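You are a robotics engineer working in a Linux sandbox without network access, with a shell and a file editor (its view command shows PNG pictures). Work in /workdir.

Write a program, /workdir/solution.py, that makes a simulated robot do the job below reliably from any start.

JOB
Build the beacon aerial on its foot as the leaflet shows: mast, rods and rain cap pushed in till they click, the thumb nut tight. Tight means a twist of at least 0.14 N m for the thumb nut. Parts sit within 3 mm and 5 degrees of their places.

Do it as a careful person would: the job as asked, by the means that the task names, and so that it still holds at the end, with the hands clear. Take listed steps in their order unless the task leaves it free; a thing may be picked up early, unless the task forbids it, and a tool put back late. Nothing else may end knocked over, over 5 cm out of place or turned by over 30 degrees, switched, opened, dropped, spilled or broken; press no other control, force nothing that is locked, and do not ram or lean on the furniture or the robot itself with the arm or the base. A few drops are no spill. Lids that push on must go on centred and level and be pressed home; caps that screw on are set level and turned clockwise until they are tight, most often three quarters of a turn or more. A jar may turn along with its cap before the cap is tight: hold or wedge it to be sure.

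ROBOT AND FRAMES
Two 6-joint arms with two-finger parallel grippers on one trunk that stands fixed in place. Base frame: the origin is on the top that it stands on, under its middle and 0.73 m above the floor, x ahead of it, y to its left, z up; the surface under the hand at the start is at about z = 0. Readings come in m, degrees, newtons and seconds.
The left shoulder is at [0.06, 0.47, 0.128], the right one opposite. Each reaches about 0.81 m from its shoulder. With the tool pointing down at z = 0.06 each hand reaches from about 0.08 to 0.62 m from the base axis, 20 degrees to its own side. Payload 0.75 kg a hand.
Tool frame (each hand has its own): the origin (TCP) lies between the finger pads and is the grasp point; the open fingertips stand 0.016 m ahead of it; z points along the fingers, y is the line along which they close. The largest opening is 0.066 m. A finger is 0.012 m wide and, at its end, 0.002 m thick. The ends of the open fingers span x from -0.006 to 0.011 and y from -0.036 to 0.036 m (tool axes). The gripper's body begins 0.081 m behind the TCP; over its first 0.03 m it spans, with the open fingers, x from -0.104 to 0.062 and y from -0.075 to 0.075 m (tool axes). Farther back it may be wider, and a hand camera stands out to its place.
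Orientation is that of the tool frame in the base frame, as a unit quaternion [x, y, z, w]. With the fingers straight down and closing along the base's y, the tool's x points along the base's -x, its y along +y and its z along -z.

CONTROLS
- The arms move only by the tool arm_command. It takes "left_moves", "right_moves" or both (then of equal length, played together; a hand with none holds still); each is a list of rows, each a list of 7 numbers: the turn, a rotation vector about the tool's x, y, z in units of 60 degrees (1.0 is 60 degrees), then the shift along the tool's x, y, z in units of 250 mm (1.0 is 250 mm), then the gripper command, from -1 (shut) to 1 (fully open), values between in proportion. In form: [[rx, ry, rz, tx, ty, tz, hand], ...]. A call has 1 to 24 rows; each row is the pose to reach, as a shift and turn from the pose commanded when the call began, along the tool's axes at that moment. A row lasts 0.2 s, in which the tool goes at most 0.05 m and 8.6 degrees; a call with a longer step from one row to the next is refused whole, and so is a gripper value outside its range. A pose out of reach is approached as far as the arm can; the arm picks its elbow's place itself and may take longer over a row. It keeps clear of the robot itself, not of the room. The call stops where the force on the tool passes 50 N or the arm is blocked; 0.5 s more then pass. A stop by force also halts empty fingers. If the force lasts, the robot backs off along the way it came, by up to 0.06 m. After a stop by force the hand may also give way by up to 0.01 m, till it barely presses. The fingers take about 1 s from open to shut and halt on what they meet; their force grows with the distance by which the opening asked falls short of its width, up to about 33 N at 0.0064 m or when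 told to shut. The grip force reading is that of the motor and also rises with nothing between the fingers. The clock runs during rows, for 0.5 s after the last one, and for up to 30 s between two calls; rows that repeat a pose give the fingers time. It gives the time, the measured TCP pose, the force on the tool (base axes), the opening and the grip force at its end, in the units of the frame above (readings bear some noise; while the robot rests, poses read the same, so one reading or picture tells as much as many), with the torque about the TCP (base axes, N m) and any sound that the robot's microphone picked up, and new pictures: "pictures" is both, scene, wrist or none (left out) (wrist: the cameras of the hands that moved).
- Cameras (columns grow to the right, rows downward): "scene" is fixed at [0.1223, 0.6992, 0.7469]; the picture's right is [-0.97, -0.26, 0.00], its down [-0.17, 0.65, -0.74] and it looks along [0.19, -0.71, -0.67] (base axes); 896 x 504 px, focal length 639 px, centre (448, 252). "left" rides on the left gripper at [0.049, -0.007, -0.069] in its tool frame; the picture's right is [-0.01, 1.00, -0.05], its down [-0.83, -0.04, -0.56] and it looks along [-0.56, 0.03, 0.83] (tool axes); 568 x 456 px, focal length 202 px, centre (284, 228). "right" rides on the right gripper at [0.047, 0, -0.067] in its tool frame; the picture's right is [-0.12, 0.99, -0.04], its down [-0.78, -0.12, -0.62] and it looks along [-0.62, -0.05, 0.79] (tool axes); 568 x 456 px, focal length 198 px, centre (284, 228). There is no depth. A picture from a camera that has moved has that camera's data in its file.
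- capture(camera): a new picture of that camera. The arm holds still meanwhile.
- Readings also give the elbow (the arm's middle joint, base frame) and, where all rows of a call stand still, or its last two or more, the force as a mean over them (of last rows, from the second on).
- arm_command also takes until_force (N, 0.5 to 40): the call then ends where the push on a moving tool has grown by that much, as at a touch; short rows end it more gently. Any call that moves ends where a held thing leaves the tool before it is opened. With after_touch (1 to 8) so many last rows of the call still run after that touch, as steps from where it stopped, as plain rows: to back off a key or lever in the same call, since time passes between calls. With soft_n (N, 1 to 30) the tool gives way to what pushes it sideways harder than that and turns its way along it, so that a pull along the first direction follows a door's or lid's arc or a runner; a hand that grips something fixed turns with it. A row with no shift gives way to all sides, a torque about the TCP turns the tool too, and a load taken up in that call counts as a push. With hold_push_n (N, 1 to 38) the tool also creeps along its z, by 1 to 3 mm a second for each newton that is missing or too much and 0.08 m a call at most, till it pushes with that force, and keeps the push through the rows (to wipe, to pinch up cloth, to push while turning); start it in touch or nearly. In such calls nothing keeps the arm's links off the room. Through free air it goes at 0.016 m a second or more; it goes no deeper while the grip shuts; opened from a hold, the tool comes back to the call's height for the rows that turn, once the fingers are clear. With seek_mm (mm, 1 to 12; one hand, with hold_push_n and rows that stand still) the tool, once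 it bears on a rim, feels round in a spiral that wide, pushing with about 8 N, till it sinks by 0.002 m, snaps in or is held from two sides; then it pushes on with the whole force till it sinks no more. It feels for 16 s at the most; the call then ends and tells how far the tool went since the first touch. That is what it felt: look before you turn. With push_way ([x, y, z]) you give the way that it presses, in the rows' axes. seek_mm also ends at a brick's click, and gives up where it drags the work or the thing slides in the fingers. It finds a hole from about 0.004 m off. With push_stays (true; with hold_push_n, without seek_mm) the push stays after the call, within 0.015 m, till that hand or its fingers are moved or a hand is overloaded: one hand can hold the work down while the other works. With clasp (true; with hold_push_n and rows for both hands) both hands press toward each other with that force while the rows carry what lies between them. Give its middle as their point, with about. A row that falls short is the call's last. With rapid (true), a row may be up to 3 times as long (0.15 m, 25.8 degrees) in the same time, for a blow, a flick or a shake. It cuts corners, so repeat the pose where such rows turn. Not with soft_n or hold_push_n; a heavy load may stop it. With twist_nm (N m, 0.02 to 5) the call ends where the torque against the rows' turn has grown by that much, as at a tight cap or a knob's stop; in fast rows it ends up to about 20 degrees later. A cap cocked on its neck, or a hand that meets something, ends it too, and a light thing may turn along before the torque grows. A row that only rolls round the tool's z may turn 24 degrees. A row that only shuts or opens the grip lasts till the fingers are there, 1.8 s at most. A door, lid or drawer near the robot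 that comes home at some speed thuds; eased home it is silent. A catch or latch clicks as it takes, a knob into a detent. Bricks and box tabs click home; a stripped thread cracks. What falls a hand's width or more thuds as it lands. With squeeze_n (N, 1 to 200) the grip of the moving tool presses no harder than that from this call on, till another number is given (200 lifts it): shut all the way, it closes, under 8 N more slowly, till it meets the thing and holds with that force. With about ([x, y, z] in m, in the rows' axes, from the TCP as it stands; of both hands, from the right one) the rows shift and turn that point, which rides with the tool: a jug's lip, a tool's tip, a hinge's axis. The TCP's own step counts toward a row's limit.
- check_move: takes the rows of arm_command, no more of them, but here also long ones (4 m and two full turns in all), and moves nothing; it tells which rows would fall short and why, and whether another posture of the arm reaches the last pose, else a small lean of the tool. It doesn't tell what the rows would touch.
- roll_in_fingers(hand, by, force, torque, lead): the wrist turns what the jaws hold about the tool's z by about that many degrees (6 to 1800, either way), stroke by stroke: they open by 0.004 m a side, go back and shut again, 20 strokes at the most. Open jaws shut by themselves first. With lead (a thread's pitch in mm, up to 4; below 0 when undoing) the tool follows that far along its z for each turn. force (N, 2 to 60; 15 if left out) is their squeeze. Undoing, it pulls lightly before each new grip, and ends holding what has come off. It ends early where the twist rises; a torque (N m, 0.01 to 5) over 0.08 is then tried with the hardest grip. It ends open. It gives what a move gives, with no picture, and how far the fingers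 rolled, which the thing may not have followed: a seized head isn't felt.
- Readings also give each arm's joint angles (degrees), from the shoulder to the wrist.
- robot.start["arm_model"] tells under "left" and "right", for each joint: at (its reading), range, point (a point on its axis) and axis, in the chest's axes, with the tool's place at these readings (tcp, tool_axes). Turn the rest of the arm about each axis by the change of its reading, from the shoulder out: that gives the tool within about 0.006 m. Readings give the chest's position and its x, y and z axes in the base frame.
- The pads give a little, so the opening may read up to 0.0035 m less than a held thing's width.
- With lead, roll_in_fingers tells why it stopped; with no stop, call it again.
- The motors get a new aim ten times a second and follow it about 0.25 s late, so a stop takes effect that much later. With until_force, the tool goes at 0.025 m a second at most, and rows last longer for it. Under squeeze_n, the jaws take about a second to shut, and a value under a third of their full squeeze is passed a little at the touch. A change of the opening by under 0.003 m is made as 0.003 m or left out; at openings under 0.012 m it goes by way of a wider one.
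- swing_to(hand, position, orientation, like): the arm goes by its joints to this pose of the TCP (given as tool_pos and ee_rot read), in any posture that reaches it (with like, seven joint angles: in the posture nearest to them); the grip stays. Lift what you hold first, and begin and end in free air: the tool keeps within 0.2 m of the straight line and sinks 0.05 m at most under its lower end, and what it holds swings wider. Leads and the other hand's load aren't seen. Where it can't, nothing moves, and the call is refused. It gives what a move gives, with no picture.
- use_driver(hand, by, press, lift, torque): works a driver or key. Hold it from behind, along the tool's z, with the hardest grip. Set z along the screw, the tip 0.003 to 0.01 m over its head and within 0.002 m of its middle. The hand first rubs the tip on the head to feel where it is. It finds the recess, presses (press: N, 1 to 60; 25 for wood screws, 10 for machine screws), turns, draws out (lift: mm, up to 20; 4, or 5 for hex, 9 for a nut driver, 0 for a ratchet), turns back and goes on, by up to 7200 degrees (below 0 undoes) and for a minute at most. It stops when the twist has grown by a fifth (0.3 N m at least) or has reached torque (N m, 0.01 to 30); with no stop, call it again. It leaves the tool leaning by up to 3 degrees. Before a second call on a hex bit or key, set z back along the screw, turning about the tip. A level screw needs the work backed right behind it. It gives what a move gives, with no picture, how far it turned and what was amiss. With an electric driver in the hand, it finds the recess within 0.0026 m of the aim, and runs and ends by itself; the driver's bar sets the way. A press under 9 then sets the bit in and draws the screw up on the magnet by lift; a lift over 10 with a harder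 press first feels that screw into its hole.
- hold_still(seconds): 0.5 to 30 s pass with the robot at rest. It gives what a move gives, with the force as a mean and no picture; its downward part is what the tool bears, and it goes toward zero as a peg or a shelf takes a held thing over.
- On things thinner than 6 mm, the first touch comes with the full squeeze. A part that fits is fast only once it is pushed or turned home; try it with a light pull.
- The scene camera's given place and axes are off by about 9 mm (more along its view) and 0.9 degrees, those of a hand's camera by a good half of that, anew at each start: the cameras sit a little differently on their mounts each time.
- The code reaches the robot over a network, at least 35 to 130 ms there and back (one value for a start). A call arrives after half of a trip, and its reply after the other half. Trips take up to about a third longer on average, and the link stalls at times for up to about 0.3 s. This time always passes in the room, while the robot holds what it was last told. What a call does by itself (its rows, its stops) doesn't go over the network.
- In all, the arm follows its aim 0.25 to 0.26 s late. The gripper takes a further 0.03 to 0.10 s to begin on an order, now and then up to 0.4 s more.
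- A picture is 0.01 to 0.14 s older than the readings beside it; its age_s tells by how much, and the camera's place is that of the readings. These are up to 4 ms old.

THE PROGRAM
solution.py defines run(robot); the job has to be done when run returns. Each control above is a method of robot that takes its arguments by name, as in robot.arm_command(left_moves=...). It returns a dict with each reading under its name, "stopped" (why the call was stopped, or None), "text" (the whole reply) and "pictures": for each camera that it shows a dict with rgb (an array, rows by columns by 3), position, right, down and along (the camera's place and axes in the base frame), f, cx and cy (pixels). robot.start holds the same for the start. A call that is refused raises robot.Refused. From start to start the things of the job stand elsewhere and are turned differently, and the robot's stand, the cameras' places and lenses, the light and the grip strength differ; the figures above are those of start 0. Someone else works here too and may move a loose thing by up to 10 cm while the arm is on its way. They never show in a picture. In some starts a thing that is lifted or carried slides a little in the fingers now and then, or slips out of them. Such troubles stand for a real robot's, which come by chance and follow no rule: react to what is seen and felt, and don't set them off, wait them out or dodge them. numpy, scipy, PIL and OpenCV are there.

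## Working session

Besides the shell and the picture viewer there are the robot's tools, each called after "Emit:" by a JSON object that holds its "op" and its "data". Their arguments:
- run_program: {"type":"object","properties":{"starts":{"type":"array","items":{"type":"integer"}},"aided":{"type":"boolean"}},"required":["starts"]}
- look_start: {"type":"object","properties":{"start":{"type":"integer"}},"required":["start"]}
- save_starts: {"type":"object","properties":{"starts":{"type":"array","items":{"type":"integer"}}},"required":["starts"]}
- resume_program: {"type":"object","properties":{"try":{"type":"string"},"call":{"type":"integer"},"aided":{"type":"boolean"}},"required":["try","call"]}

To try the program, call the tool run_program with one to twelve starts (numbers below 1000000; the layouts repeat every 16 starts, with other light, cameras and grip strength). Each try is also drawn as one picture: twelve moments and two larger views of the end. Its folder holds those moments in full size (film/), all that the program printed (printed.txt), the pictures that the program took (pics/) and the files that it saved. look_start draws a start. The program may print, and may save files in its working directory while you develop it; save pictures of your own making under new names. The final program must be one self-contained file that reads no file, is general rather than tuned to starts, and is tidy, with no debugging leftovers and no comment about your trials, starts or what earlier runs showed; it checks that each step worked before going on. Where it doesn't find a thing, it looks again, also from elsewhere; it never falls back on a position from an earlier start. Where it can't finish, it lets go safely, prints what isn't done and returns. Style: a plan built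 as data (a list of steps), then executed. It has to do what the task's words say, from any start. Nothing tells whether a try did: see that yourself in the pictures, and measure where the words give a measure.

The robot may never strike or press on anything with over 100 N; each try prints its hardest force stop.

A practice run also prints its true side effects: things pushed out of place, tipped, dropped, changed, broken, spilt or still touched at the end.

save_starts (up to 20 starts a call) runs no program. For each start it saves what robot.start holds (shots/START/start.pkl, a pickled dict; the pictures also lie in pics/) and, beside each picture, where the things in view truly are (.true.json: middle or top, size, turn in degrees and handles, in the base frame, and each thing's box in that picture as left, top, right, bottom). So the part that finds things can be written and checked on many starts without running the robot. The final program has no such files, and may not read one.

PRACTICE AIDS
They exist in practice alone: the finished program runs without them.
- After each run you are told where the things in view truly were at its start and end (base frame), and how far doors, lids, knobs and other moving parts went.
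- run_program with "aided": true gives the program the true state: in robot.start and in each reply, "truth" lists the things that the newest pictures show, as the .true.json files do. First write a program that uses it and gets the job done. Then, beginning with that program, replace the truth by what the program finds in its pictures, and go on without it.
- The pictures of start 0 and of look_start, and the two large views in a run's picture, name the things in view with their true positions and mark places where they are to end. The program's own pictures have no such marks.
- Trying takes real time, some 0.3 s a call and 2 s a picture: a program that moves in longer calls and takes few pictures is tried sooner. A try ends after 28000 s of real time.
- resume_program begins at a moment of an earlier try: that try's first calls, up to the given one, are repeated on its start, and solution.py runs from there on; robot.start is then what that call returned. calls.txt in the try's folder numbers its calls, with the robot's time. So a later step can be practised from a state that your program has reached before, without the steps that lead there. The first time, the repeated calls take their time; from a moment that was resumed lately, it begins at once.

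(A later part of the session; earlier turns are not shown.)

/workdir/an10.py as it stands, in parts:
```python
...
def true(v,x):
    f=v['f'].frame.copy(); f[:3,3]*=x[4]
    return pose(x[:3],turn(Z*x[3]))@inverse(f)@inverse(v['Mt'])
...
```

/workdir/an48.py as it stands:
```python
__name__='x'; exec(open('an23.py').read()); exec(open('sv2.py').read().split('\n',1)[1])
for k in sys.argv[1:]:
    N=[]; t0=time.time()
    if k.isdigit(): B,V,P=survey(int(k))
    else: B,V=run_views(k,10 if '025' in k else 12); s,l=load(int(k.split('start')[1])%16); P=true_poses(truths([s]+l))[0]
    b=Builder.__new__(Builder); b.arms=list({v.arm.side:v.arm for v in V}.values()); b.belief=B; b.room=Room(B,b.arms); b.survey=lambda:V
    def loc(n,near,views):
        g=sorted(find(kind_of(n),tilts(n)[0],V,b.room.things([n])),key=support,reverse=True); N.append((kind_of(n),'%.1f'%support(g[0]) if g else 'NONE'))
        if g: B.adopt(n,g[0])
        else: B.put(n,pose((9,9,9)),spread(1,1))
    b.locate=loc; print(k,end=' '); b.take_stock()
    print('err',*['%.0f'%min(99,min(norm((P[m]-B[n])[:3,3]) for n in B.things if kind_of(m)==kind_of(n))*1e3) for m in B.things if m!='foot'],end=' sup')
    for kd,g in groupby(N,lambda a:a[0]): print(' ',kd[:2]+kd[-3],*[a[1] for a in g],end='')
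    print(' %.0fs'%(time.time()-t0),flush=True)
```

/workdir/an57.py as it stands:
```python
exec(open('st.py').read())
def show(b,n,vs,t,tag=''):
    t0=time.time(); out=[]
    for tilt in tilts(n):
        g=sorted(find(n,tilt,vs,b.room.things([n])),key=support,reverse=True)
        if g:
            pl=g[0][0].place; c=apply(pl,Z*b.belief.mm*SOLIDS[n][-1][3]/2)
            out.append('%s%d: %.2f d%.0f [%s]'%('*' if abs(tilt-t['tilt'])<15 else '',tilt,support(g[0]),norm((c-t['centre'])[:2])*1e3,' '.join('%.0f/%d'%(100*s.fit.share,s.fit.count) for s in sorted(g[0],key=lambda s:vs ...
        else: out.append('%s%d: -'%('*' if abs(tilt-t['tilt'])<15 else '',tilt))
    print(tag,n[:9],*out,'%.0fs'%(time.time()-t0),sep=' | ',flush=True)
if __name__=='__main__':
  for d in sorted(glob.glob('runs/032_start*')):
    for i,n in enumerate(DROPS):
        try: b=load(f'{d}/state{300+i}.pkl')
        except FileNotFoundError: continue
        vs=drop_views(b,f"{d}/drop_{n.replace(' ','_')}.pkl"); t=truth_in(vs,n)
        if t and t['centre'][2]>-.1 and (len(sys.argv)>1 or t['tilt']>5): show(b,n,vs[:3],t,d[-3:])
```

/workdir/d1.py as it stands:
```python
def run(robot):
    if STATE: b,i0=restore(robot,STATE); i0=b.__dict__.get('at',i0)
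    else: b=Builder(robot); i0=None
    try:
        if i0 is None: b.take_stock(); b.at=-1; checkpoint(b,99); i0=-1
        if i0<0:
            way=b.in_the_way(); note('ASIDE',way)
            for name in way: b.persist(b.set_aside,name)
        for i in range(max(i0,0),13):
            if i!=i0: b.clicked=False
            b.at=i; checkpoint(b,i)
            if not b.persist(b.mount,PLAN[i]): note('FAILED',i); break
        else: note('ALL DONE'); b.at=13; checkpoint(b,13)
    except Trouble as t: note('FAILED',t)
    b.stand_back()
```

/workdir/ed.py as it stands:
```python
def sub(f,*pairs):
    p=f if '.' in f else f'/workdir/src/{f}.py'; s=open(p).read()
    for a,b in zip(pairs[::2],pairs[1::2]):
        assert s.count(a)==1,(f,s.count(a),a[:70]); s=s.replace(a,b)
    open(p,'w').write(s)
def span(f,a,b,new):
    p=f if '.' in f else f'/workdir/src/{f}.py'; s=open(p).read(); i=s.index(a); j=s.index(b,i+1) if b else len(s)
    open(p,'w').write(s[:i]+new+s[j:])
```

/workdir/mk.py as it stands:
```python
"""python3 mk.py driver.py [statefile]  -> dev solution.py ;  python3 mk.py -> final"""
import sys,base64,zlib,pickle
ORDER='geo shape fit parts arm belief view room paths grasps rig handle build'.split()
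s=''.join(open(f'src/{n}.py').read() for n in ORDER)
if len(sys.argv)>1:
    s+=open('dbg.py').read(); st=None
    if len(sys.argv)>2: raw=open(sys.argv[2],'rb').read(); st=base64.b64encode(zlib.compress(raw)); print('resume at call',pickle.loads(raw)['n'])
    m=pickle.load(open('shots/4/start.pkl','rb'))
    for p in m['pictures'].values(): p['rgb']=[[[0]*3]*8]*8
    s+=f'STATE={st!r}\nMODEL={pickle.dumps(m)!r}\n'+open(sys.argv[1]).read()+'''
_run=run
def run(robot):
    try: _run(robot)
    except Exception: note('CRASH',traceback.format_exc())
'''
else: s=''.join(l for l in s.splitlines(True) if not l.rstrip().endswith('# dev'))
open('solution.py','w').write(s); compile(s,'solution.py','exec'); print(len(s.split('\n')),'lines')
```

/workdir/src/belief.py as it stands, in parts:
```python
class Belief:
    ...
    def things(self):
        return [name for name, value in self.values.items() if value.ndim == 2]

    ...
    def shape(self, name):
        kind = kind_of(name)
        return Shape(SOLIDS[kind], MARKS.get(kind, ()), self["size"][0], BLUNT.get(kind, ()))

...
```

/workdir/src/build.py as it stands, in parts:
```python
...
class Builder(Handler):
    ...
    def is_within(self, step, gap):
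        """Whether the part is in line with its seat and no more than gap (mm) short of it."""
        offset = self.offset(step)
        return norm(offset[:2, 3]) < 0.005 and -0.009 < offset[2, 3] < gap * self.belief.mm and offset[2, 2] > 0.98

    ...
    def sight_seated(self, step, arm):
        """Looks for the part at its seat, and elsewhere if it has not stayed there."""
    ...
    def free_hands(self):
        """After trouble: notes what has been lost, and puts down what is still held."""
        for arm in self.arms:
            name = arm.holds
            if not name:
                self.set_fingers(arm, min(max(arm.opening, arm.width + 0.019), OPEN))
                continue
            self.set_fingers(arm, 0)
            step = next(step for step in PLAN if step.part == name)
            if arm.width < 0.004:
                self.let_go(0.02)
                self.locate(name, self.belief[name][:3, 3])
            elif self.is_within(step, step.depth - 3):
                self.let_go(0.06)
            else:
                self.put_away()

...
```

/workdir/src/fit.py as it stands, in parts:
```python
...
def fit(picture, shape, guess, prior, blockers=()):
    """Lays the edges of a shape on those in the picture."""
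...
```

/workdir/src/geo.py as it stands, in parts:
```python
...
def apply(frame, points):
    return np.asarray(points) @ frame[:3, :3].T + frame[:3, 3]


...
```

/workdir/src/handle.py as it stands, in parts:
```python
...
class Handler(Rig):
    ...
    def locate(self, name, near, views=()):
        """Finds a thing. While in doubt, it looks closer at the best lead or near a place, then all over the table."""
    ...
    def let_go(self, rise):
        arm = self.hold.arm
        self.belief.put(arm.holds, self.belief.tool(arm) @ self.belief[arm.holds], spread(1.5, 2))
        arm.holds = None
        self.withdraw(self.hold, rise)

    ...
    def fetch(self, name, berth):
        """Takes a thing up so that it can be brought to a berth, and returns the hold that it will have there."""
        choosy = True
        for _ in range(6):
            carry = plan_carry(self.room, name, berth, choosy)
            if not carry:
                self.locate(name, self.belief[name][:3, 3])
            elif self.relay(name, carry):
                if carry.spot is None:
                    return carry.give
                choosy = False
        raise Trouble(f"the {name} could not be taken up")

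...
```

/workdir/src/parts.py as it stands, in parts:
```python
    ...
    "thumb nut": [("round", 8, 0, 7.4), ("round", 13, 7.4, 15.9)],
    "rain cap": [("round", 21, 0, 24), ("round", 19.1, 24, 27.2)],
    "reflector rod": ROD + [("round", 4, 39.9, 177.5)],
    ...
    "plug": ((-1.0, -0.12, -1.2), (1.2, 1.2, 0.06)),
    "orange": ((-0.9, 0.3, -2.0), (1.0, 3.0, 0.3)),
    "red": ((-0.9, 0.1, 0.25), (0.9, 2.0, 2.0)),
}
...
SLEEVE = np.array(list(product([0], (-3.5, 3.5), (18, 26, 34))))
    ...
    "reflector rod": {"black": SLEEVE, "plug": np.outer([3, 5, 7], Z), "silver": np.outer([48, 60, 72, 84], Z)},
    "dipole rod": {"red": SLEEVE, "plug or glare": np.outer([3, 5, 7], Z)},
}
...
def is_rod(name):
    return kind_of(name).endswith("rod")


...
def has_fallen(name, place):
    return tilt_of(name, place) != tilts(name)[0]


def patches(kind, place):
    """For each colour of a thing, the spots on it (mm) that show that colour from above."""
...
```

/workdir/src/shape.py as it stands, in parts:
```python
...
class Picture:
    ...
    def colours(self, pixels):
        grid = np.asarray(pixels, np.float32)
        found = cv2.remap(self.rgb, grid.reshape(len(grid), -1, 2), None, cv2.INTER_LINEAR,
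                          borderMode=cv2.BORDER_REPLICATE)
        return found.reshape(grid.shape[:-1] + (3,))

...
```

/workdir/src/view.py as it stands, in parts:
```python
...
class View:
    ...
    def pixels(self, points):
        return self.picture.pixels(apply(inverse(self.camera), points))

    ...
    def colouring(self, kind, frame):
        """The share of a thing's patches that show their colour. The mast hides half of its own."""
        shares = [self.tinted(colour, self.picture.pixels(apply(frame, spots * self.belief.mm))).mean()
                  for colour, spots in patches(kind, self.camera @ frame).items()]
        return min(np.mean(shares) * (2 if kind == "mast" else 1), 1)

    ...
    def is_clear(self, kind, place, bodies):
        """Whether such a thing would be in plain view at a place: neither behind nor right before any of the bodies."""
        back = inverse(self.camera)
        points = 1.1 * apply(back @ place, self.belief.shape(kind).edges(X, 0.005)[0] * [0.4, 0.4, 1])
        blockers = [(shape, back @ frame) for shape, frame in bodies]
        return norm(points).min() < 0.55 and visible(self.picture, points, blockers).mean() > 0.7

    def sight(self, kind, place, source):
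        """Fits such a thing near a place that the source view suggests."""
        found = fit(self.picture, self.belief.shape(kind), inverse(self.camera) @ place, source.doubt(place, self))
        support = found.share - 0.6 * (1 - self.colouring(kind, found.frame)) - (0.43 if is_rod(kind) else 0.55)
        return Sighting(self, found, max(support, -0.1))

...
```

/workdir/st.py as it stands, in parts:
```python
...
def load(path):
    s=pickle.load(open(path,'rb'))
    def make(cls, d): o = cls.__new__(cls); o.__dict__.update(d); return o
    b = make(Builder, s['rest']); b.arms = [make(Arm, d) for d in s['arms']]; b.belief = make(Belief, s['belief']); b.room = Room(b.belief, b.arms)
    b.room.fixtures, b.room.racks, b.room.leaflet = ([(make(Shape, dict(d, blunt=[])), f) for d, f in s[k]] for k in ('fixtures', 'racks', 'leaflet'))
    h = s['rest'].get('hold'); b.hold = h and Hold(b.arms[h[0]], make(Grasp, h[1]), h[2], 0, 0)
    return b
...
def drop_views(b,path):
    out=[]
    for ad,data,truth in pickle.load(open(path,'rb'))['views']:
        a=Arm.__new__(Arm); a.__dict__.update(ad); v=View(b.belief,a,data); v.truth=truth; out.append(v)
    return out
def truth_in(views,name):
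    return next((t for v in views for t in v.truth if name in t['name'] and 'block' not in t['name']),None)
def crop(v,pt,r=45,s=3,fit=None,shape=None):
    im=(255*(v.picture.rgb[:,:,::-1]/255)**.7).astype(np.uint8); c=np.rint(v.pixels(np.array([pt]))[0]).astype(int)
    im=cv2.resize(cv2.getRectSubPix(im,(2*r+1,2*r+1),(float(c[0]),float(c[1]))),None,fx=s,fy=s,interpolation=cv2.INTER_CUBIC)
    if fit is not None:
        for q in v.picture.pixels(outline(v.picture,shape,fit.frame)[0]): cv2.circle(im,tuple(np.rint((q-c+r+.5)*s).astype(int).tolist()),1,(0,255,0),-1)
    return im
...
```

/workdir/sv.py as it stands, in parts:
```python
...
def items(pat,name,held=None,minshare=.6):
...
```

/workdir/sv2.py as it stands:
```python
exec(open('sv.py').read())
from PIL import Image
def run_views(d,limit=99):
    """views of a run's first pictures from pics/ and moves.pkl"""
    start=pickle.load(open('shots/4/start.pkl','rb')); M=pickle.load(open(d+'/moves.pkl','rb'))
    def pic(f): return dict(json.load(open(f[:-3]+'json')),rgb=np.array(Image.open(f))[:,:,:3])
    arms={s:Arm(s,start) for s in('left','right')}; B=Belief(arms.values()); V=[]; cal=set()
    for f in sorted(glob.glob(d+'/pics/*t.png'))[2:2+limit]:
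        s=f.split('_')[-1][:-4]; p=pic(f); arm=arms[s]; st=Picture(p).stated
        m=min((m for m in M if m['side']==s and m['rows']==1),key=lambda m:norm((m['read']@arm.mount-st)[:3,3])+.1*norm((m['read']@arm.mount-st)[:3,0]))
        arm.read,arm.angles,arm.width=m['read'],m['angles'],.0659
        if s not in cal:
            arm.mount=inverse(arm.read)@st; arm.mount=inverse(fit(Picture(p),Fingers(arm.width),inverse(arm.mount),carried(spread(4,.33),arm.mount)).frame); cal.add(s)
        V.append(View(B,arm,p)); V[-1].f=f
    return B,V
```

```bash
cd /workdir && cat > an59.py <<'E'
__name__='x'; exec(open('an57.py').read())
d='runs/033_start103'; b=load(d+'/state406.pkl'); vs=drop_views(b,d+'/drop_406_rain_cap.pkl'); t=truth_in(vs,'rain cap'); print(t)
show(b,'rain cap',vs,t)
ims=[]
for v in vs:
    s=v.sight('rain cap',b.belief['rain cap'],v)
    print(s.fit.share,s.fit.count,v.colouring('rain cap',s.fit.frame),s.support, v.is_clear('rain cap',b.belief['rain cap'],b.room.things(['rain cap'])))
    sp=patches('rain cap',b.belief['rain cap'])['orange']
    px=v.picture.pixels(apply(s.fit.frame,sp*b.belief.mm))
    r,g,bl=np.moveaxis(np.log((v.picture.colours(px)+4)/(v.wood+4)),-1,0)
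    with np.printoptions(precision=2): print(np.stack([np.maximum(r,bl),r-bl,r+bl-2*g]))
    ims.append(np.vstack([crop(v,np.array(t['centre']),60,3),crop(v,np.array(t['centre']),60,3,s.fit,b.belief.shape('rain cap'))]))
cv2.imwrite('v/a.png',np.hstack(ims))
E
rm -f v/a.png; python3 an59.py
```

```text
{'name': 'rain cap', 'centre': [0.272, 0.05, 0.014], 'size': [0.039, 0.039, 0.029], 'yaw': 7.0, 'tilt': 180, 'foot_top_z': [0.0, 0.029]}
 | rain cap | 0: - | 90: - | *180: - | 2s
0.8346456692913385 106 0.0 -0.1 True
[[ 0.17  0.06 -0.01 -0.12 -0.17 -0.23 -0.01  0.18]
 [ 0.34  0.43  0.4   0.37  0.49  0.55  0.5   0.41]
 [ 0.42  0.47  0.43  0.49  0.44  0.46  0.48  0.43]]
0.8142857142857143 114 0.0 -0.1 True
[[ 0.3   0.35  0.28  0.12 -0.06 -0.05  0.12  0.13]
 [ 0.36  0.35  0.45  0.48  0.52  0.56  0.56  0.48]
 [ 0.41  0.4   0.45  0.5   0.46  0.44  0.46  0.48]]
0.8161764705882353 111 0.0 -0.1 True
[[0.49 0.5  0.44 0.34 0.12 0.02 0.14 0.38]
 [0.39 0.35 0.36 0.45 0.54 0.63 0.59 0.51]
 [0.38 0.37 0.39 0.44 0.44 0.44 0.43 0.41]]
```

View /workdir/v/a.png

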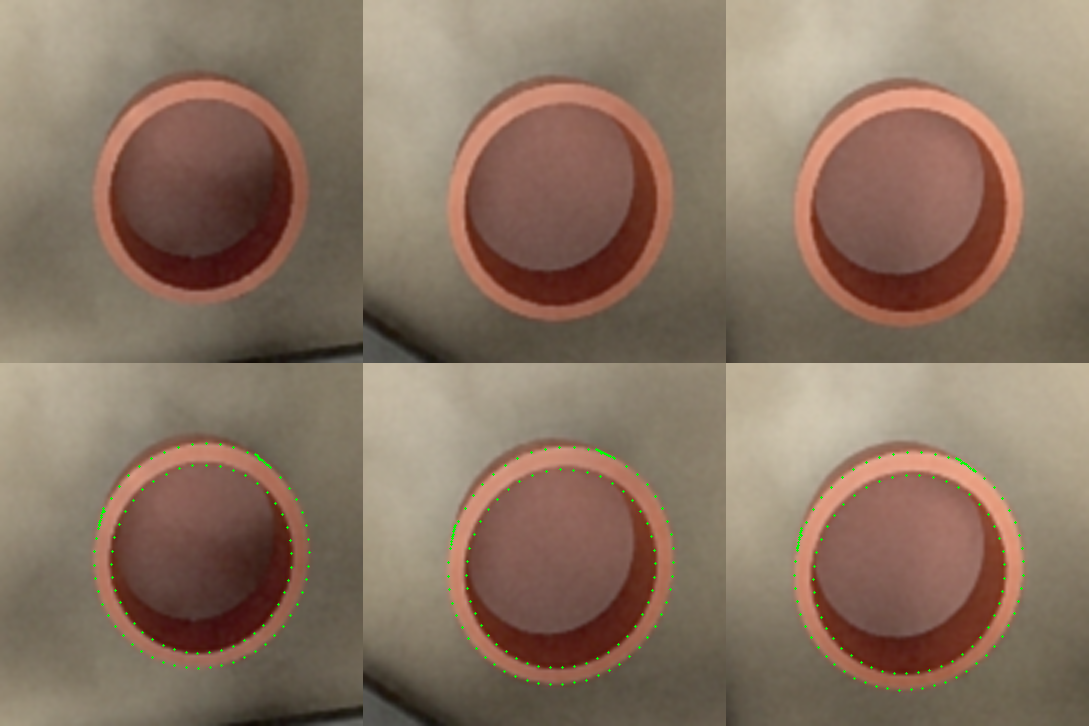

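```bash
cd /workdir && cat an58.py; ls shots | tr '\n' ' '; cat src/fit.py
```

```text
exec(open('st.py').read())
ims=[]
np.set_printoptions(precision=2)
for k,i in ((101,2),(105,2),(102,2),(101,1),(105,0)):
    d=f'runs/032_start{k}'; n=DROPS[i]; b=load(f'{d}/state{300+i}.pkl'); vs=drop_views(b,f"{d}/drop_{n.replace(' ','_')}.pkl"); t=truth_in(vs,n)
    for v in vs[:3]:
        c=np.array(t['centre'])*[1,1,0]+Z*(t['foot_top_z'][1]-t['foot_top_z'][0]-.003); px=v.pixels(c+RING*(.02 if i==2 else .019 if i==1 else .006))
        r,g,bl=np.log((np.median(v.picture.colours(px),0)+4)/(v.wood+4)); print(k,n,v.wood.round(),np.array([max(r,bl),r-bl,r+bl-2*g]))
    ims.append(vs[1].picture.rgb[:,:,::-1].astype(np.uint8))
cv2.imwrite('v/a.png',np.hstack(ims[:2]))
0 1 10 100 101 102 103 104 105 106 107 108 109 11 110 111 112 113 114 115 116 117 118 119 12 120 121 122 123 124 125 126 127 128 129 13 130 131 132 133 134 135 136 137 138 139 14 15 16 17 2 25 28 3 32 4 44 5 6 7 8 9 

class Fingers:
    """Both fingers at one opening, in the tool frame. Corners are (x, outward, z) in mm."""

    OUTLINES = (((8.2, 0.05, 16), (0.4, 0.05, 16)), ((-1.3, 0.3, 14), (-22.7, 6.16, -44.5)),
                ((9.4, 2.0, 15), (15.3, 15.05, -14.5)))
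    HULL = ((9.2, 0, 16), (-0.6, 0, 16), (9.2, 1.6, 16), (23.4, 33, -55), (-30, 8.2, -65), (15, 8.2, -65), (15, 40, -65))

    def __init__(self, width):
        self.width, self.scale = width, 1.0

    def corners(self, corners, side):
        return (np.array(corners) / 1000 + Y * self.width / 2) * [1, side, 1]

    def edges(self, eye, step):
        pieces = [line(*self.corners(ends, side), step / 2) for side in (1, -1) for ends in self.OUTLINES]
        return [np.vstack(column) for column in zip(*pieces)]

    def hides(self, eye, points):
        return np.zeros(len(points), bool)

    def cover(self, picture, tool):
        """Marks the pixels that the fingers take up."""
        for side in (1, -1):
            outline = picture.pixels(apply(tool, self.corners(self.HULL, side)))
            cv2.fillConvexPoly(picture.free, cv2.convexHull(np.rint(outline).astype(np.int32)), 0)
        picture.free = cv2.erode(picture.free, np.ones((7, 7), np.uint8))


def nudge(step):
    return pose(step[:3], turn(step[3:]))


def twist(frame):
    return np.r_[frame[:3, 3], turn_vector(frame)]


def adjoint(frame):
    """Carries a small shift and turn from a frame to the frame it is given in."""
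    axes = frame[:3, :3]
    return np.block([[axes, np.cross(frame[:3, 3], axes.T).T], [np.zeros((3, 3)), axes]])


def spread(mm, degrees):
    """Covariance of a pose from its standard deviations."""
    return np.diag(np.r_[np.ones(3) * mm / 1000, np.ones(3) * rad(degrees)] ** 2)


def carried(covariance, frame):
    return adjoint(frame) @ covariance @ adjoint(frame).T


def visible(picture, points, bodies):
    seen = (points[:, 2] > 0.015) & picture.shows(picture.pixels(points))
    for shape, frame in bodies:
        back = inverse(frame)
        seen[seen] = ~shape.hides(back[:3, 3], apply(back, points[seen]))
    return seen


def outline(picture, shape, frame, blockers=(), spacing=4):
    """The visible edge points of a shape, with their normals in the picture. Blockers are (shape, frame) pairs."""
    points, directions = shape.edges(inverse(frame)[:3, 3], max(norm(frame[:3, 3]), 0.07) * spacing / picture.focal)
    points, directions = apply(frame, points), directions @ frame[:3, :3].T
    seen = visible(picture, points, [(shape, frame), *blockers]) & (norm(np.cross(unit(points), directions)) > 0.15)
    return points[seen], picture.normals(points[seen], directions[seen])


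def pixel_rates(picture, points, frame):
    """How the points' pixels move with a small shift and turn of their frame."""
    rates = np.zeros((len(points), 2, 3))
    rates[:, 0, 0] = rates[:, 1, 1] = 1
    rates[:, :, 2] = -points[:, :2] / points[:, 2:]
    rates = rates @ frame[:3, :3] * (picture.focal / points[:, 2])[:, None, None]
    return np.concatenate([rates, np.cross(apply(inverse(frame), points)[:, None], rates)], 2)


def coarse_step(picture, points, normals, rates, frame, prior):
    """Searches the prior's range for the step that lays most edge points on edges of their own slant."""
    root = np.linalg.cholesky(prior)
    _, gains, modes = np.linalg.svd(rates @ root / np.sqrt(len(rates)), full_matrices=False)
    steps, some = modes @ root.T, slice(None, None, len(points) // 70 + 1)
    points, slants = np.float32(points[some]), slant_of(normals[some])
    own = apply(inverse(frame), points)
    moves = np.float32([(step[:3] + np.cross(step[3:], own)) @ frame[:3, :3].T for step in steps])
    draws, width = np.random.default_rng(0), max(1.5, gains[0] / 3)
    kept = int(np.clip(6 * gains[0], 20, 80))
    tries = np.vstack([np.zeros(6), 1.1 * draws.standard_normal((40 * kept, 6))])
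    while True:
        pixels = picture.pixels(points + np.tensordot(np.float32(tries), moves, 1))
        best = tries[np.argsort(0.004 * (tries ** 2).sum(1) - picture.nearness(pixels, slants, width).mean(1))[:kept]]
        if width < 1.2:
            return best[0] @ steps
        jitter = np.minimum(0.6 * width / gains, 0.5) * draws.standard_normal((12 * kept, 6))
        tries, width = np.vstack([best, np.repeat(best, 12, 0) + jitter]), 0.85 * width


@dataclass
class Fit:
    """A pose in the camera's frame, what the picture alone knows of it, and the share of edges found."""

    frame: np.ndarray
    information: np.ndarray
    share: float
    count: int
    size: float


def fit(picture, shape, guess, prior, blockers=()):
    """Lays the edges of a shape on those in the picture."""
    frame, result = guess, Fit(guess, np.zeros((6, 6)), 0.0, 0, shape.scale)
    pull = np.linalg.inv(prior)
    for width in (None, None, 1.6, 0.9, 0.6):
        points, normals = outline(picture, shape, frame, blockers, 3 if width else 4)
        if len(points) < 10:
            return result
        rates = np.einsum("ni,nij->nj", normals, pixel_rates(picture, points, frame))
        if width is None:
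            frame = frame @ nudge(coarse_step(picture, points, normals, rates, frame, prior))
            continue
        offsets, strength = picture.crossings(picture.pixels(points), normals, 4)
        trust = np.where(strength > 1.5, strength / (strength + 6), 0)
        step, rows, gone = np.zeros(6), np.arange(len(points)), twist(inverse(guess) @ frame)
        for _ in range(5):
            misses = offsets - (rates @ step)[:, None]
            weights = trust / (1 + (misses / width) ** 2) ** 2
            pick = weights.argmax(1)
            weighted = rates.T * weights[rows, pick] / EDGE_NOISE ** 2
            step = np.linalg.solve(weighted @ rates + pull, weighted @ offsets[rows, pick] - pull @ gone)
        frame = frame @ nudge(step)
        found = (np.abs(misses[rows, pick]) < 0.8) & (strength[rows, pick] > 2.5)
        found &= picture.nearness(picture.pixels(points), slant_of(normals), 2.1) > 0.5
        result = Fit(frame, weighted @ rates, found.mean(), int(found.sum()), shape.scale)
    return result
```

```bash
cd /workdir && ls shots/100 shots/100/pics; python3 -c "
import json
for t in json.load(open('shots/100/pics/000_scene.true.json'))['things'][:30] if isinstance(json.load(open('shots/100/pics/000_scene.true.json')),dict) else json.load(open('shots/100/pics/000_scene.true.json')): print(t)
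" | cut -c1-220 | head -24
```

```text
shots/100:
pics
start.pkl

shots/100/pics:
000_left.json
000_left.png
000_left.true.json
000_right.json
000_right.png
000_right.true.json
000_scene.json
000_scene.png
000_scene.true.json
{'name': 'reflector hub', 'centre': [0.179, 0.117, 0.006], 'size': [0.048, 0.048, 0.025], 'yaw': 131.0, 'tilt': 0, 'foot_top_z': [-0.006, 0.019], 'box': [388, 316, 425, 356]}
{'name': 'feed hub', 'centre': [0.426, -0.083, 0.009], 'size': [0.048, 0.048, 0.031], 'yaw': -119.0, 'tilt': 0, 'foot_top_z': [-0.006, 0.025], 'box': [575, 265, 613, 304]}
{'name': 'aerial mast', 'centre': [0.332, -0.073, 0.072], 'size': [0.021, 0.021, 0.14], 'yaw': -75.0, 'tilt': 0, 'foot_top_z': [0.002, 0.142], 'box': [556, 249, 579, 326]}
{'name': 'reflector rod', 'centre': [0.374, 0.352, 0.017], 'size': [0.012, 0.012, 0.171], 'yaw': -128.0, 'tilt': 90, 'foot_top_z': [0.011, 0.023], 'box': [320, 203, 399, 226]}
{'name': 'reflector rod', 'centre': [0.35, 0.321, 0.017], 'size': [0.012, 0.012, 0.171], 'yaw': -128.0, 'tilt': 90, 'foot_top_z': [0.011, 0.023], 'box': [326, 215, 406, 239]}
{'name': 'reflector rod', 'centre': [0.326, 0.291, 0.017], 'size': [0.012, 0.012, 0.171], 'yaw': -128.0, 'tilt': 90, 'foot_top_z': [0.011, 0.023], 'box': [333, 227, 414, 252]}
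{'name': 'reflector rod', 'centre': [0.302, 0.26, 0.017], 'size': [0.012, 0.012, 0.171], 'yaw': -128.0, 'tilt': 90, 'foot_top_z': [0.011, 0.023], 'box': [339, 240, 421, 265]}
{'name': 'dipole rod', 'centre': [0.196, -0.165, 0.017], 'size': [0.012, 0.012, 0.152], 'yaw': -77.0, 'tilt': 90, 'foot_top_z': [0.011, 0.023], 'box': [578, 357, 600, 447]}
{'name': 'dipole rod', 'centre': [0.204, -0.203, 0.017], 'size': [0.012, 0.012, 0.152], 'yaw': -77.0, 'tilt': 90, 'foot_top_z': [0.011, 0.023], 'box': [609, 363, 628, 454]}
{'name': 'dipole rod', 'centre': [0.213, -0.241, 0.017], 'size': [0.012, 0.012, 0.152], 'yaw': -77.0, 'tilt': 90, 'foot_top_z': [0.011, 0.023], 'box': [640, 370, 656, 463]}
{'name': 'dipole rod', 'centre': [0.221, -0.279, 0.017], 'size': [0.012, 0.012, 0.152], 'yaw': -77.0, 'tilt': 90, 'foot_top_z': [0.011, 0.023], 'box': [672, 376, 684, 471]}
{'name': 'thumb nut', 'centre': [0.382, 0.084, 0.002], 'size': [0.025, 0.025, 0.015], 'yaw': -124.0, 'tilt': 0, 'foot_top_z': [-0.006, 0.009], 'box': [480, 260, 495, 275]}
{'name': 'rain cap', 'centre': [0.236, -0.088, 0.009], 'size': [0.041, 0.041, 0.03], 'yaw': 66.0, 'tilt': 0, 'foot_top_z': [-0.006, 0.024], 'box': [533, 347, 563, 380]}
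{'name': 'mast block', 'centre': [0.332, -0.073, 0.004], 'size': [0.048, 0.048, 0.021], 'yaw': -84.0, 'tilt': 0, 'foot_top_z': [-0.006, 0.015], 'box': [543, 306, 582, 338]}
{'name': 'dipole rod rack', 'centre': [0.229, -0.218, 0.006], 'size': [0.154, 0.097, 0.024], 'yaw': -77.0, 'tilt': 0, 'foot_top_z': [-0.006, 0.018], 'box': [571, 360, 695, 452]}
{'name': 'reflector rod rack', 'centre': [0.347, 0.299, 0.006], 'size': [0.154, 0.097, 0.024], 'yaw': -128.0, 'tilt': 0, 'foot_top_z': [-0.006, 0.018], 'box': [332, 205, 411, 276]}
```

```bash
cd /workdir && cat > an60.py <<'E'
import json,glob,cv2,numpy as np,os
np.set_printoptions(precision=2,suppress=True,linewidth=200)
R={}
ims=[]
for k in sorted(map(int,os.listdir('shots'))):
  for cam in ('left','right','scene'):
    f=f'shots/{k}/pics/000_{cam}'
    if not os.path.exists(f+'.true.json'): continue
    im=cv2.imread(f+'.png')[:,:,::-1].astype(float); cj=json.load(open(f+'.json'))
    A=np.array([cj['right'],cj['down'],cj['along']]); 
    def px(P):
        q=(np.array(P)-cj['position'])@A.T; return q[...,:2]/q[...,2:]*cj['f']+[cj['cx'],cj['cy']]
    G=np.array([(x,y,0) for x in np.arange(.05,.52,.01) for y in np.arange(-.4,.41,.01)]); p=np.rint(px(G)).astype(int)
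    ok=(p[:,0]>0)&(p[:,0]<im.shape[1])&(p[:,1]>0)&(p[:,1]<(im.shape[0] if cam=='scene' else 250))
    if ok.sum()<20: continue
    wood=np.median(im[p[ok,1],p[ok,0]],0)
    r,g,b=np.moveaxis(np.log((cv2.GaussianBlur(im,(0,0),.7)+4)/(wood+4)),-1,0); T=np.stack([np.maximum(r,b),r-b,r+b-2*g],-1)
    for t in json.load(open(f+'.true.json')):
        n=t['name']
        if n not in('rain cap','thumb nut','feed hub','reflector hub','dipole rod'): continue
        l,tp,rr,bt=t['box']
        if l<3 or tp<3 or rr>im.shape[1]-3 or bt>(im.shape[0]-3 if cam=='scene' else 240): continue
        w,h=rr-l,bt-tp
        if n=='dipole rod':
            P=T[tp:bt+1,l:rr+1].reshape(-1,3); v=np.median(P[np.argsort(-P[:,1]-P[:,2])[:25]],0)
        else:
            P=T[tp+h//4:tp+h//2+1,l+w//3:rr-w//3+1].reshape(-1,3); v=np.median(P,0)
        R.setdefault((n,cam=='scene'),[]).append(np.r_[v,k])
for n,v in sorted(R.items()):
    v=np.array(v); print(n,len(v))
    for i in range(3): o=np.argsort(v[:,i]); print('   ',v[o[:4],i],v[o[:4],3].astype(int),'%.2f'%np.median(v[:,i]),v[o[-6:],i],v[o[-6:],3].astype(int))
E
python3 an60.py
```

```text
Traceback (most recent call last):
  File "/workdir/an60.py", line 19, in <module>
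    n=t['name']
      ~^^^^^^^^
TypeError: string indices must be integers, not 'str'
```

```bash
cd /workdir && sed -i "s/for t in json.load(open(f+'.true.json')):/for t in json.load(open(f+'.true.json'))['things']:/" an60.py && python3 an60.py
```

```text
Traceback (most recent call last):
  File "/workdir/an60.py", line 21, in <module>
    l,tp,rr,bt=t['box']
               ~^^^^^^^
KeyError: 'box'
```

```bash
cd /workdir && sed -i "s/l,tp,rr,bt=t\['box'\]/l,tp,rr,bt=t.get('box',[0]*4)/" an60.py && python3 an60.py
```

```text
('dipole rod', False) 81
    [-0.33 -0.29 -0.28 -0.26] [130 117 133 133] -0.04 [0.21 0.27 0.29 0.3  0.34 0.4 ] [124  12 128 128 128 128]
    [0.61 0.62 0.64 0.65] [101   5 101 101] 1.09 [1.74 1.75 1.78 1.87 1.91 1.93] [14 28 14 28 28 28]
    [0.2  0.23 0.23 0.27] [14 14 14 14] 1.12 [1.5  1.54 1.87 1.97 1.98 2.  ] [101 101 106 106 106 106]
('dipole rod', True) 247
    [-1.06 -1.05 -1.   -0.95] [132   4 132   4] -0.41 [0.18 0.19 0.21 0.22 0.23 0.44] [136   0 108 136   1   0]
    [0.45 0.63 0.63 0.64] [ 32 100 100 100] 1.06 [1.82 1.83 1.83 1.84 1.84 1.88] [131 102   0 102 118  15]
    [0.13 0.14 0.24 0.27] [118 118 118 118] 1.04 [2.03 2.12 2.27 2.38 2.58 2.65] [  3   9 139 139 139 139]
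('feed hub', False) 59
    [-0.15 -0.07 -0.05 -0.  ] [132 116 100 127] 0.43 [0.66 0.68 0.69 0.71 0.75 0.83] [ 12 107 139 137 123 123]
    [-0.33 -0.3  -0.29 -0.29] [ 12 139  11  11] -0.21 [-0.14 -0.14 -0.14 -0.14 -0.1  -0.1 ] [100 110 132   6 127 133]
    [-0.12 -0.1  -0.08 -0.08] [129 119   6 110] 0.01 [0.09 0.09 0.1  0.1  0.11 0.11] [139 111  13  11  11  17]
('feed hub', True) 62
    [-0.29 -0.19 -0.16 -0.12] [102 138 129 132] 0.27 [0.53 0.56 0.57 0.58 0.59 0.72] [131 128   0   1 112  12]
    [-0.34 -0.33 -0.31 -0.31] [ 17  11  12 111] -0.22 [-0.14 -0.14 -0.13 -0.12 -0.12 -0.06] [  1 118 105 119  10   0]
    [-0.13 -0.13 -0.13 -0.11] [129 126 117  25] -0.00 [0.09 0.09 0.12 0.12 0.13 0.15] [  2   3 120  11 108  17]
('rain cap', False) 66
    [-0.27 -0.25 -0.08 -0.01] [105 121  44 125] 0.39 [0.6  0.66 0.66 0.69 0.7  0.74] [102 113 122 118 118 113]
    [0.36 0.36 0.43 0.48] [130 130   2 112] 0.72 [1.24 1.32 1.37 1.45 1.48 1.52] [109 121  14   5 125 104]
    [-0.76 -0.56 -0.52 -0.5 ] [104   5  14  14] -0.08 [0.15 0.17 0.17 0.21 0.22 0.29] [120 120 108  12 126 103]
('rain cap', True) 59
    [-0.29 -0.28 -0.12 -0.09] [ 44  14   8 105] 0.38 [0.55 0.57 0.65 0.67 0.67 0.77] [ 16  13 111 123 119   0]
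    [-0.    0.39  0.48  0.49] [ 14 130 137 103] 0.75 [1.15 1.16 1.29 1.32 1.76 1.89] [113 101   5 131 118  25]
    [-1.03 -0.86 -0.55 -0.54] [118  25 101 131] -0.05 [0.21 0.21 0.22 0.27 0.28 0.33] [120  28 126 137 103   3]
('reflector hub', False) 51
    [-1.38 -1.18 -1.05 -1.  ] [101 119  13   7] -0.38 [-0.18 -0.18 -0.16 -0.16 -0.09 -0.08] [122 135 108 110  14  12]
    [-0.36 -0.34 -0.33 -0.32] [139  44 111  12] -0.24 [-0.19 -0.19 -0.19 -0.18 -0.16 -0.1 ] [118   6   6 118  13 101]
    [-0.1  -0.07 -0.06 -0.05] [126   0  14 117] 0.02 [0.12 0.13 0.13 0.15 0.15 0.16] [111 108 106  13 134 139]
('reflector hub', True) 62
    [-0.92 -0.88 -0.87 -0.87] [115 122   2 100] -0.56 [-0.26 -0.26 -0.23 -0.19 -0.09  0.07] [134  13   0 118 136  12]
    [-0.38 -0.38 -0.35 -0.34] [111  15 112 106] -0.27 [-0.18 -0.17 -0.17 -0.14 -0.13 -0.1 ] [ 10 119   1   6   0 126]
    [-0.11 -0.08 -0.07 -0.07] [126 129 117 102] 0.04 [0.15 0.16 0.17 0.17 0.18 0.21] [121   3 120 108  11  17]
('thumb nut', False) 73
    [-0.07 -0.07 -0.06 -0.04] [119 107 117  25] 0.38 [0.69 0.81 0.86 0.87 0.9  1.05] [128 133 123 118 139 108]
    [-0.3  -0.26 -0.21 -0.18] [139 133 101 118] 0.49 [0.8  0.81 0.81 0.83 0.88 1.04] [100 135 138 133 132 100]
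    [-0.83 -0.8  -0.8  -0.76] [133 100 135 138] -0.42 [-0.15 -0.1  -0.06 -0.03 -0.02  0.04] [112 123 118 139 133 101]
('thumb nut', True) 61
    [-0.57 -0.43 -0.38 -0.35] [114   8  25  28] -0.05 [0.54 0.54 0.55 0.61 0.68 0.73] [120  16 103 119 136   0]
    [-0.19  0.12  0.33  0.36] [136 103  11 112] 0.54 [0.76 0.77 0.78 0.81 0.84 0.85] [ 28 119 100   7   0 125]
    [-0.7  -0.67 -0.65 -0.65] [119   7  15 104] -0.39 [-0.22 -0.2  -0.18 -0.15 -0.1   0.02] [106 128 103  11  17 136]
```

```bash
cd /workdir && cp -r src old/src_033 && python3 - <<'E'
from ed import *
sub('parts','"orange": ((-0.9, 0.3, -2.0), (1.0, 3.0, 0.3)),','"orange": ((-0.9, 0.25, -2.0), (1.2, 3.0, 0.9)),',
 '"red": ((-0.9, 0.1, 0.25), (0.9, 2.0, 2.0)),','"red": ((-1.3, 0.1, 0.25), (0.9, 3.0, 3.5)),',
 '"dipole rod": {"red": SLEEVE,','"dipole rod": {"red or orange": SLEEVE,')
sub('view','''        support = found.share - 0.6 * (1 - self.colouring(kind, found.frame)) - (0.43 if is_rod(kind) else 0.55)
''','''        clutter = 0.43 if is_rod(kind) else 0.58 if has_fallen(kind, place) else 0.55
        support = found.share - 0.6 * (1 - self.colouring(kind, found.frame)) - clutter
''')
E
cat > an61.py <<'E'
__name__='x'; exec(open('an57.py').read())
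for f in sorted(glob.glob('runs/033_start*/drop_4*.pkl')):
    d,nm=f.rsplit('/',1); i=nm[5:8]; n=nm[9:-4].replace('_',' ')
    b=load(f'{d}/state{i}.pkl'); vs=drop_views(b,f); t=truth_in(vs,n)
    if t: show(b,n,vs,t,d[-3:]+' '+i)
E
timeout 570 python3 an61.py
```

```text
100 401 | mast | 0: - | *90: 0.83 d3 [86/97 85/96 86/102] | 2s
100 402 | mast | *0: 0.66 d3 [77/98 73/91 81/100] | 90: - | 2s
100 403 | thumb nut | 0: - | 52: - | *90: 0.31 d2 [74/43 65/53 66/56] | 180: - | 3s
100 405 | thumb nut | *0: 1.28 d1 [100/42 100/44 93/41] | 52: - | 90: - | 180: 0.06 d0 [59/44 61/47 59/47] | 3s
100 406 | rain cap | 0: - | *90: 0.42 d3 [67/62 76/52 73/101] | 180: - | 2s
100 407 | rain cap | 0: 0.18 d1 [75/64 78/62 72/58] | 90: - | *180: 1.20 d1 [96/107 98/124 100/108] | 2s
100 408 | rain cap | 0: - | *90: 0.88 d3 [89/116 89/122 84/119] | 180: - | 2s
100 409 | feed hub | 0: - | *90: 0.77 d1 [74/118 95/98 82/201] | 180: - | 3s
100 410 | feed hub | 0: - | 90: 0.03 d291 [61/48] | *180: 0.92 d3 [91/141 84/71 92/199] | 3s
100 411 | feed hub | *0: 1.02 d3 [86/165 86/106 95/196] | 90: - | 180: 0.71 d3 [81/123 81/69 83/129] | 3s
100 412 | reflector | 0: - | *90: 1.05 d1 [97/75 86/110 96/143] | 180: - | 2s
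100 413 | reflector | *0: 0.97 d2 [87/127 84/102 91/133] | 90: 0.20 d11 [86/110 51/69 70/90] | 180: 0.81 d2 [78/113 86/126 91/160] | 3s
102 401 | mast | 0: -0.05 d123 [60/29 13/16] | *90: 0.70 d4 [82/84 80/86 83/89] | 2s
102 402 | mast | *0: 0.72 d5 [78/87 80/88 78/87] | 90: - | 2s
102 403 | thumb nut | 0: 0.13 d5 [55/23 59/24 64/27] | *52: 0.82 d3 [83/52 84/51 90/54] | 90: 0.03 d140 [49/22 62/31 66/42] | 180: - | 3s
102 404 | thumb nut | *0: 1.28 d4 [100/41 100/42 93/38] | 52: -0.13 d5 [60/32 53/29 40/24] | 90: - | 180: 0.11 d4 [60/44 61/42 64/43] | 3s
102 405 | rain cap | 0: - | *90: 0.72 d4 [76/73 80/82 90/66] | 180: - | 1s
102 406 | rain cap | *0: 1.12 d2 [85/53 96/82 95/79] | 90: - | 180: - | 2s
102 407 | feed hub | 0: - | *90: 0.90 d5 [75/150 97/210 92/103] | 180: - | 3s
102 408 | feed hub | *0: 0.87 d4 [82/150 85/154 85/163] | 90: - | 180: 0.61 d5 [82/112 80/115 73/81] | 3s
103 401 | mast | 0: - | *90: 0.76 d3 [82/89 84/92 84/93] | 2s
103 402 | mast | *0: 0.85 d3 [81/100 85/96 84/97] | 90: - | 2s
103 403 | thumb nut | 0: - | 52: - | *90: 0.31 d4 [80/66 68/61] | 180: - | 2s
103 404 | thumb nut | *0: 0.38 d5 [93/56] | 52: - | 90: - | 180: 0.03 d5 [61/49] | 1s
103 405 | rain cap | 0: - | *90: 0.54 d5 [76/88 77/92 75/92] | 180: - | 2s
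103 406 | rain cap | 0: - | 90: - | *180: 0.74 d3 [84/107 83/111 81/131] | 1s
103 407 | reflector | 0: - | *90: 1.01 d3 [90/176 93/177 92/156] | 180: - | 2s
112 401 | mast | 0: - | *90: 0.87 d4 [88/102 86/104 87/104] | 2s
112 402 | mast | *0: 0.83 d2 [76/101 88/118 84/114] | 90: - | 2s
112 403 | thumb nut | 0: 0.27 d2 [65/33 69/38 58/28] | *52: 0.92 d2 [95/60 97/63 84/58] | 90: - | 180: - | 3s
112 404 | thumb nut | *0: 1.35 d4 [100/46 100/46 100/46] | 52: - | 90: 0.06 d162 [64/30] | 180: 0.11 d4 [62/45 61/44 62/48] | 3s
112 405 | rain cap | 0: - | *90: 0.50 d3 [72/72 75/75 77/113] | 180: - | 2s
112 406 | rain cap | 0: - | 90: 0.01 d102 [59/66] | *180: 1.06 d2 [91/105 94/109 96/119] | 2s
112 407 | rain cap | *0: 1.17 d2 [100/50 86/42 96/82] | 90: 0.29 d89 [57/35 67/30 79/92] | 180: - | 2s
112 408 | feed hub | 0: - | *90: 0.60 d3 [66/146 70/157 98/261] | 180: -0.03 d418 [55/33] | 3s
112 409 | feed hub | 0: - | 90: - | *180: 0.99 d3 [91/162 92/167 91/127] | 3s
112 410 | feed hub | *0: 1.17 d2 [93/198 93/211 96/217] | 90: -0.03 d419 [41/23 65/47] | 180: 0.74 d1 [83/143 83/143 82/144] | 3s
112 412 | reflector | 0: 1.05 d4 [89/120 89/111 92/142] | 90: 0.12 d9 [63/92 60/81 73/127] | *180: 1.22 d3 [100/165 99/158 96/185] | 2s
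112 413 | reflector | *0: 0.89 d2 [87/117 89/113 78/76] | 90: - | 180: 0.77 d2 [84/138 86/166 81/129] | 2s
```

```bash
cd /workdir && python3 - <<'E'
from ed import *
sub('build','''            if arm.width < 0.004:
                self.let_go(0.02)
                self.locate(name, self.belief[name][:3, 3])
            elif self.is_within(step, step.depth - 3):
                self.let_go(0.06)
            else:
''','''            if self.is_within(step, step.depth + (25 if arm.width < 0.004 else -3)):
                self.let_go(0.05)
                self.sight_seated(step, arm)
            elif arm.width < 0.004:
                self.let_go(0.02)
                self.locate(name, self.belief[name][:3, 3])
            else:
''')
sub('handle','for _ in range(6):\n            carry','for _ in range(8):\n            carry')
E
(timeout 560 python3 an48.py 0 1 2 3 4 5 6 7 > /tmp/a48a.txt 2>&1 &) ; timeout 560 python3 an48.py 8 9 10 11 12 13 14 15; sleep 10; cat /tmp/a48a.txt
```

```text
8 err 3 5 4 4 5 2 38 1 3 1 4 3 5 sup  foo 2.9  maa 1.0  rer 2.0 1.4 1.4 0.7  dir 0.6 0.2 0.2 -0.2  reh 1.3  feh 1.1  thn 0.3  rac 3.8 35s
9 err 6 3 2 3 2 5 5 5 6 5 2 3 4 sup  foo 1.5  maa 0.7  rer 1.4 1.3 1.2 0.8  dir 0.9 0.9 0.6 0.6  reh 2.0  feh 1.7  thn 1.9  rac 2.6 32s
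10 err 3 3 3 2 3 3 3 3 3 3 3 3 2 sup  foo 2.1  maa 1.6  rer 1.4 1.0 0.7 0.6  dir 1.7 1.6 0.9 1.2  reh 0.8  feh 1.0  thn 0.6  rac 3.3 30s
11 err 6 9 9 9 8 4 4 3 3 7 8 6 6 sup  foo 3.2  maa 1.0  rer 1.4 1.1 1.0 0.9  dir 1.1 1.1 0.8 0.8  reh 2.3  feh 2.5  thn 1.7  rac 1.7 59s
12 err 7 2 4 3 4 6 7 7 7 5 3 5 7 sup  foo 3.5  maa 1.3  rer 1.1 1.0 0.8 0.3  dir 1.4 1.2 1.0 0.9  reh 2.8  feh 2.1  thn 2.6  rac 2.1 37s
13 err 5 1 1 3 2 4 4 6 11 5 3 3 6 sup  foo 2.6  maa 1.3  rer 1.0 1.1 1.0 0.5  dir 0.5 0.5 0.4 0.2  reh 2.8  feh 2.0  thn 0.9  rac 2.6 37s
14 err 4 10 8 7 9 5 4 4 4 6 5 6 6 sup  foo 2.9  maa 1.3  rer 0.5 0.3 0.3 0.1  dir 1.6 1.6 1.3 1.1  reh 3.1  feh 0.9  thn 1.6  rac 3.0 38s
15 err 3 2 2 2 2 2 2 2 2 1 1 1 1 sup  foo 2.6  maa 1.2  rer 1.3 1.3 1.3 0.8  dir 1.9 1.9 1.3 1.3  reh 1.9  feh 1.3  thn 2.5  rac 1.6 38s
0 err 3 6 4 4 4 2 2 3 2 3 1 2 1 sup  foo 3.2  maa 1.2  rer 1.4 1.3 0.7 0.7  dir 1.6 1.5 1.2 1.2  reh 1.7  feh 0.6  thn 2.1  rac 2.9 35s
1 err 8 11 11 11 11 8 8 8 8 10 9 10 10 sup  foo 2.1  maa 0.7  rer 0.8 0.9 0.5 0.4  dir 0.9 0.7 0.3 0.2  reh 1.5  feh 0.8  thn 0.6  rac 2.3 32s
2 err 7 5 6 6 6 8 9 8 9 7 6 7 6 sup  foo 3.9  maa 2.0  rer 1.3 1.2 1.1 0.8  dir 1.6 1.6 1.3 1.0  reh 0.7  feh 1.2  thn 0.6  rac 3.3 32s
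3 err 6 5 5 5 6 5 5 5 5 4 5 5 5 sup  foo 2.8  maa 1.5  rer 1.3 1.1 1.2 1.0  dir 1.0 1.0 0.9 0.5  reh 1.5  feh 1.2  thn 1.4  rac 2.5 60s
4 err 1 1 2 2 2 1 1 2 2 1 1 2 1 sup  foo 3.1  maa 1.6  rer 1.3 1.2 1.3 1.0  dir 1.6 1.6 1.4 1.5  reh 2.2  feh 0.9  thn 2.0  rac 3.4 37s
5 err 3 42 3 3 4 4 4 5 5 2 5 1 2 sup  foo 2.3  maa 1.7  rer 0.5 0.1 0.1 NONE  dir 1.2 1.1 0.9 0.4  reh 1.5  feh 0.4  thn 1.5  rac 3.5 39s
6 err 4 4 4 3 4 5 5 5 10 4 5 4 3 sup  foo 3.5  maa 1.4  rer 0.8 0.7 0.5 0.6  dir 1.0 0.9 0.8 0.2  reh 3.1  feh 1.3  thn 1.3  rac 2.9 40s
7 err 3 5 5 4 4 3 3 2 6 4 3 3 3 sup  foo 3.3  maa 0.6  rer 1.1 1.1 0.7 0.6  dir 1.0 1.0 0.7 0.4  reh 2.2  feh 0.9  thn 1.6  rac 2.6 38s
```

```bash
cd /workdir && python3 mk.py d1.py
```

```text
1910 lines
```

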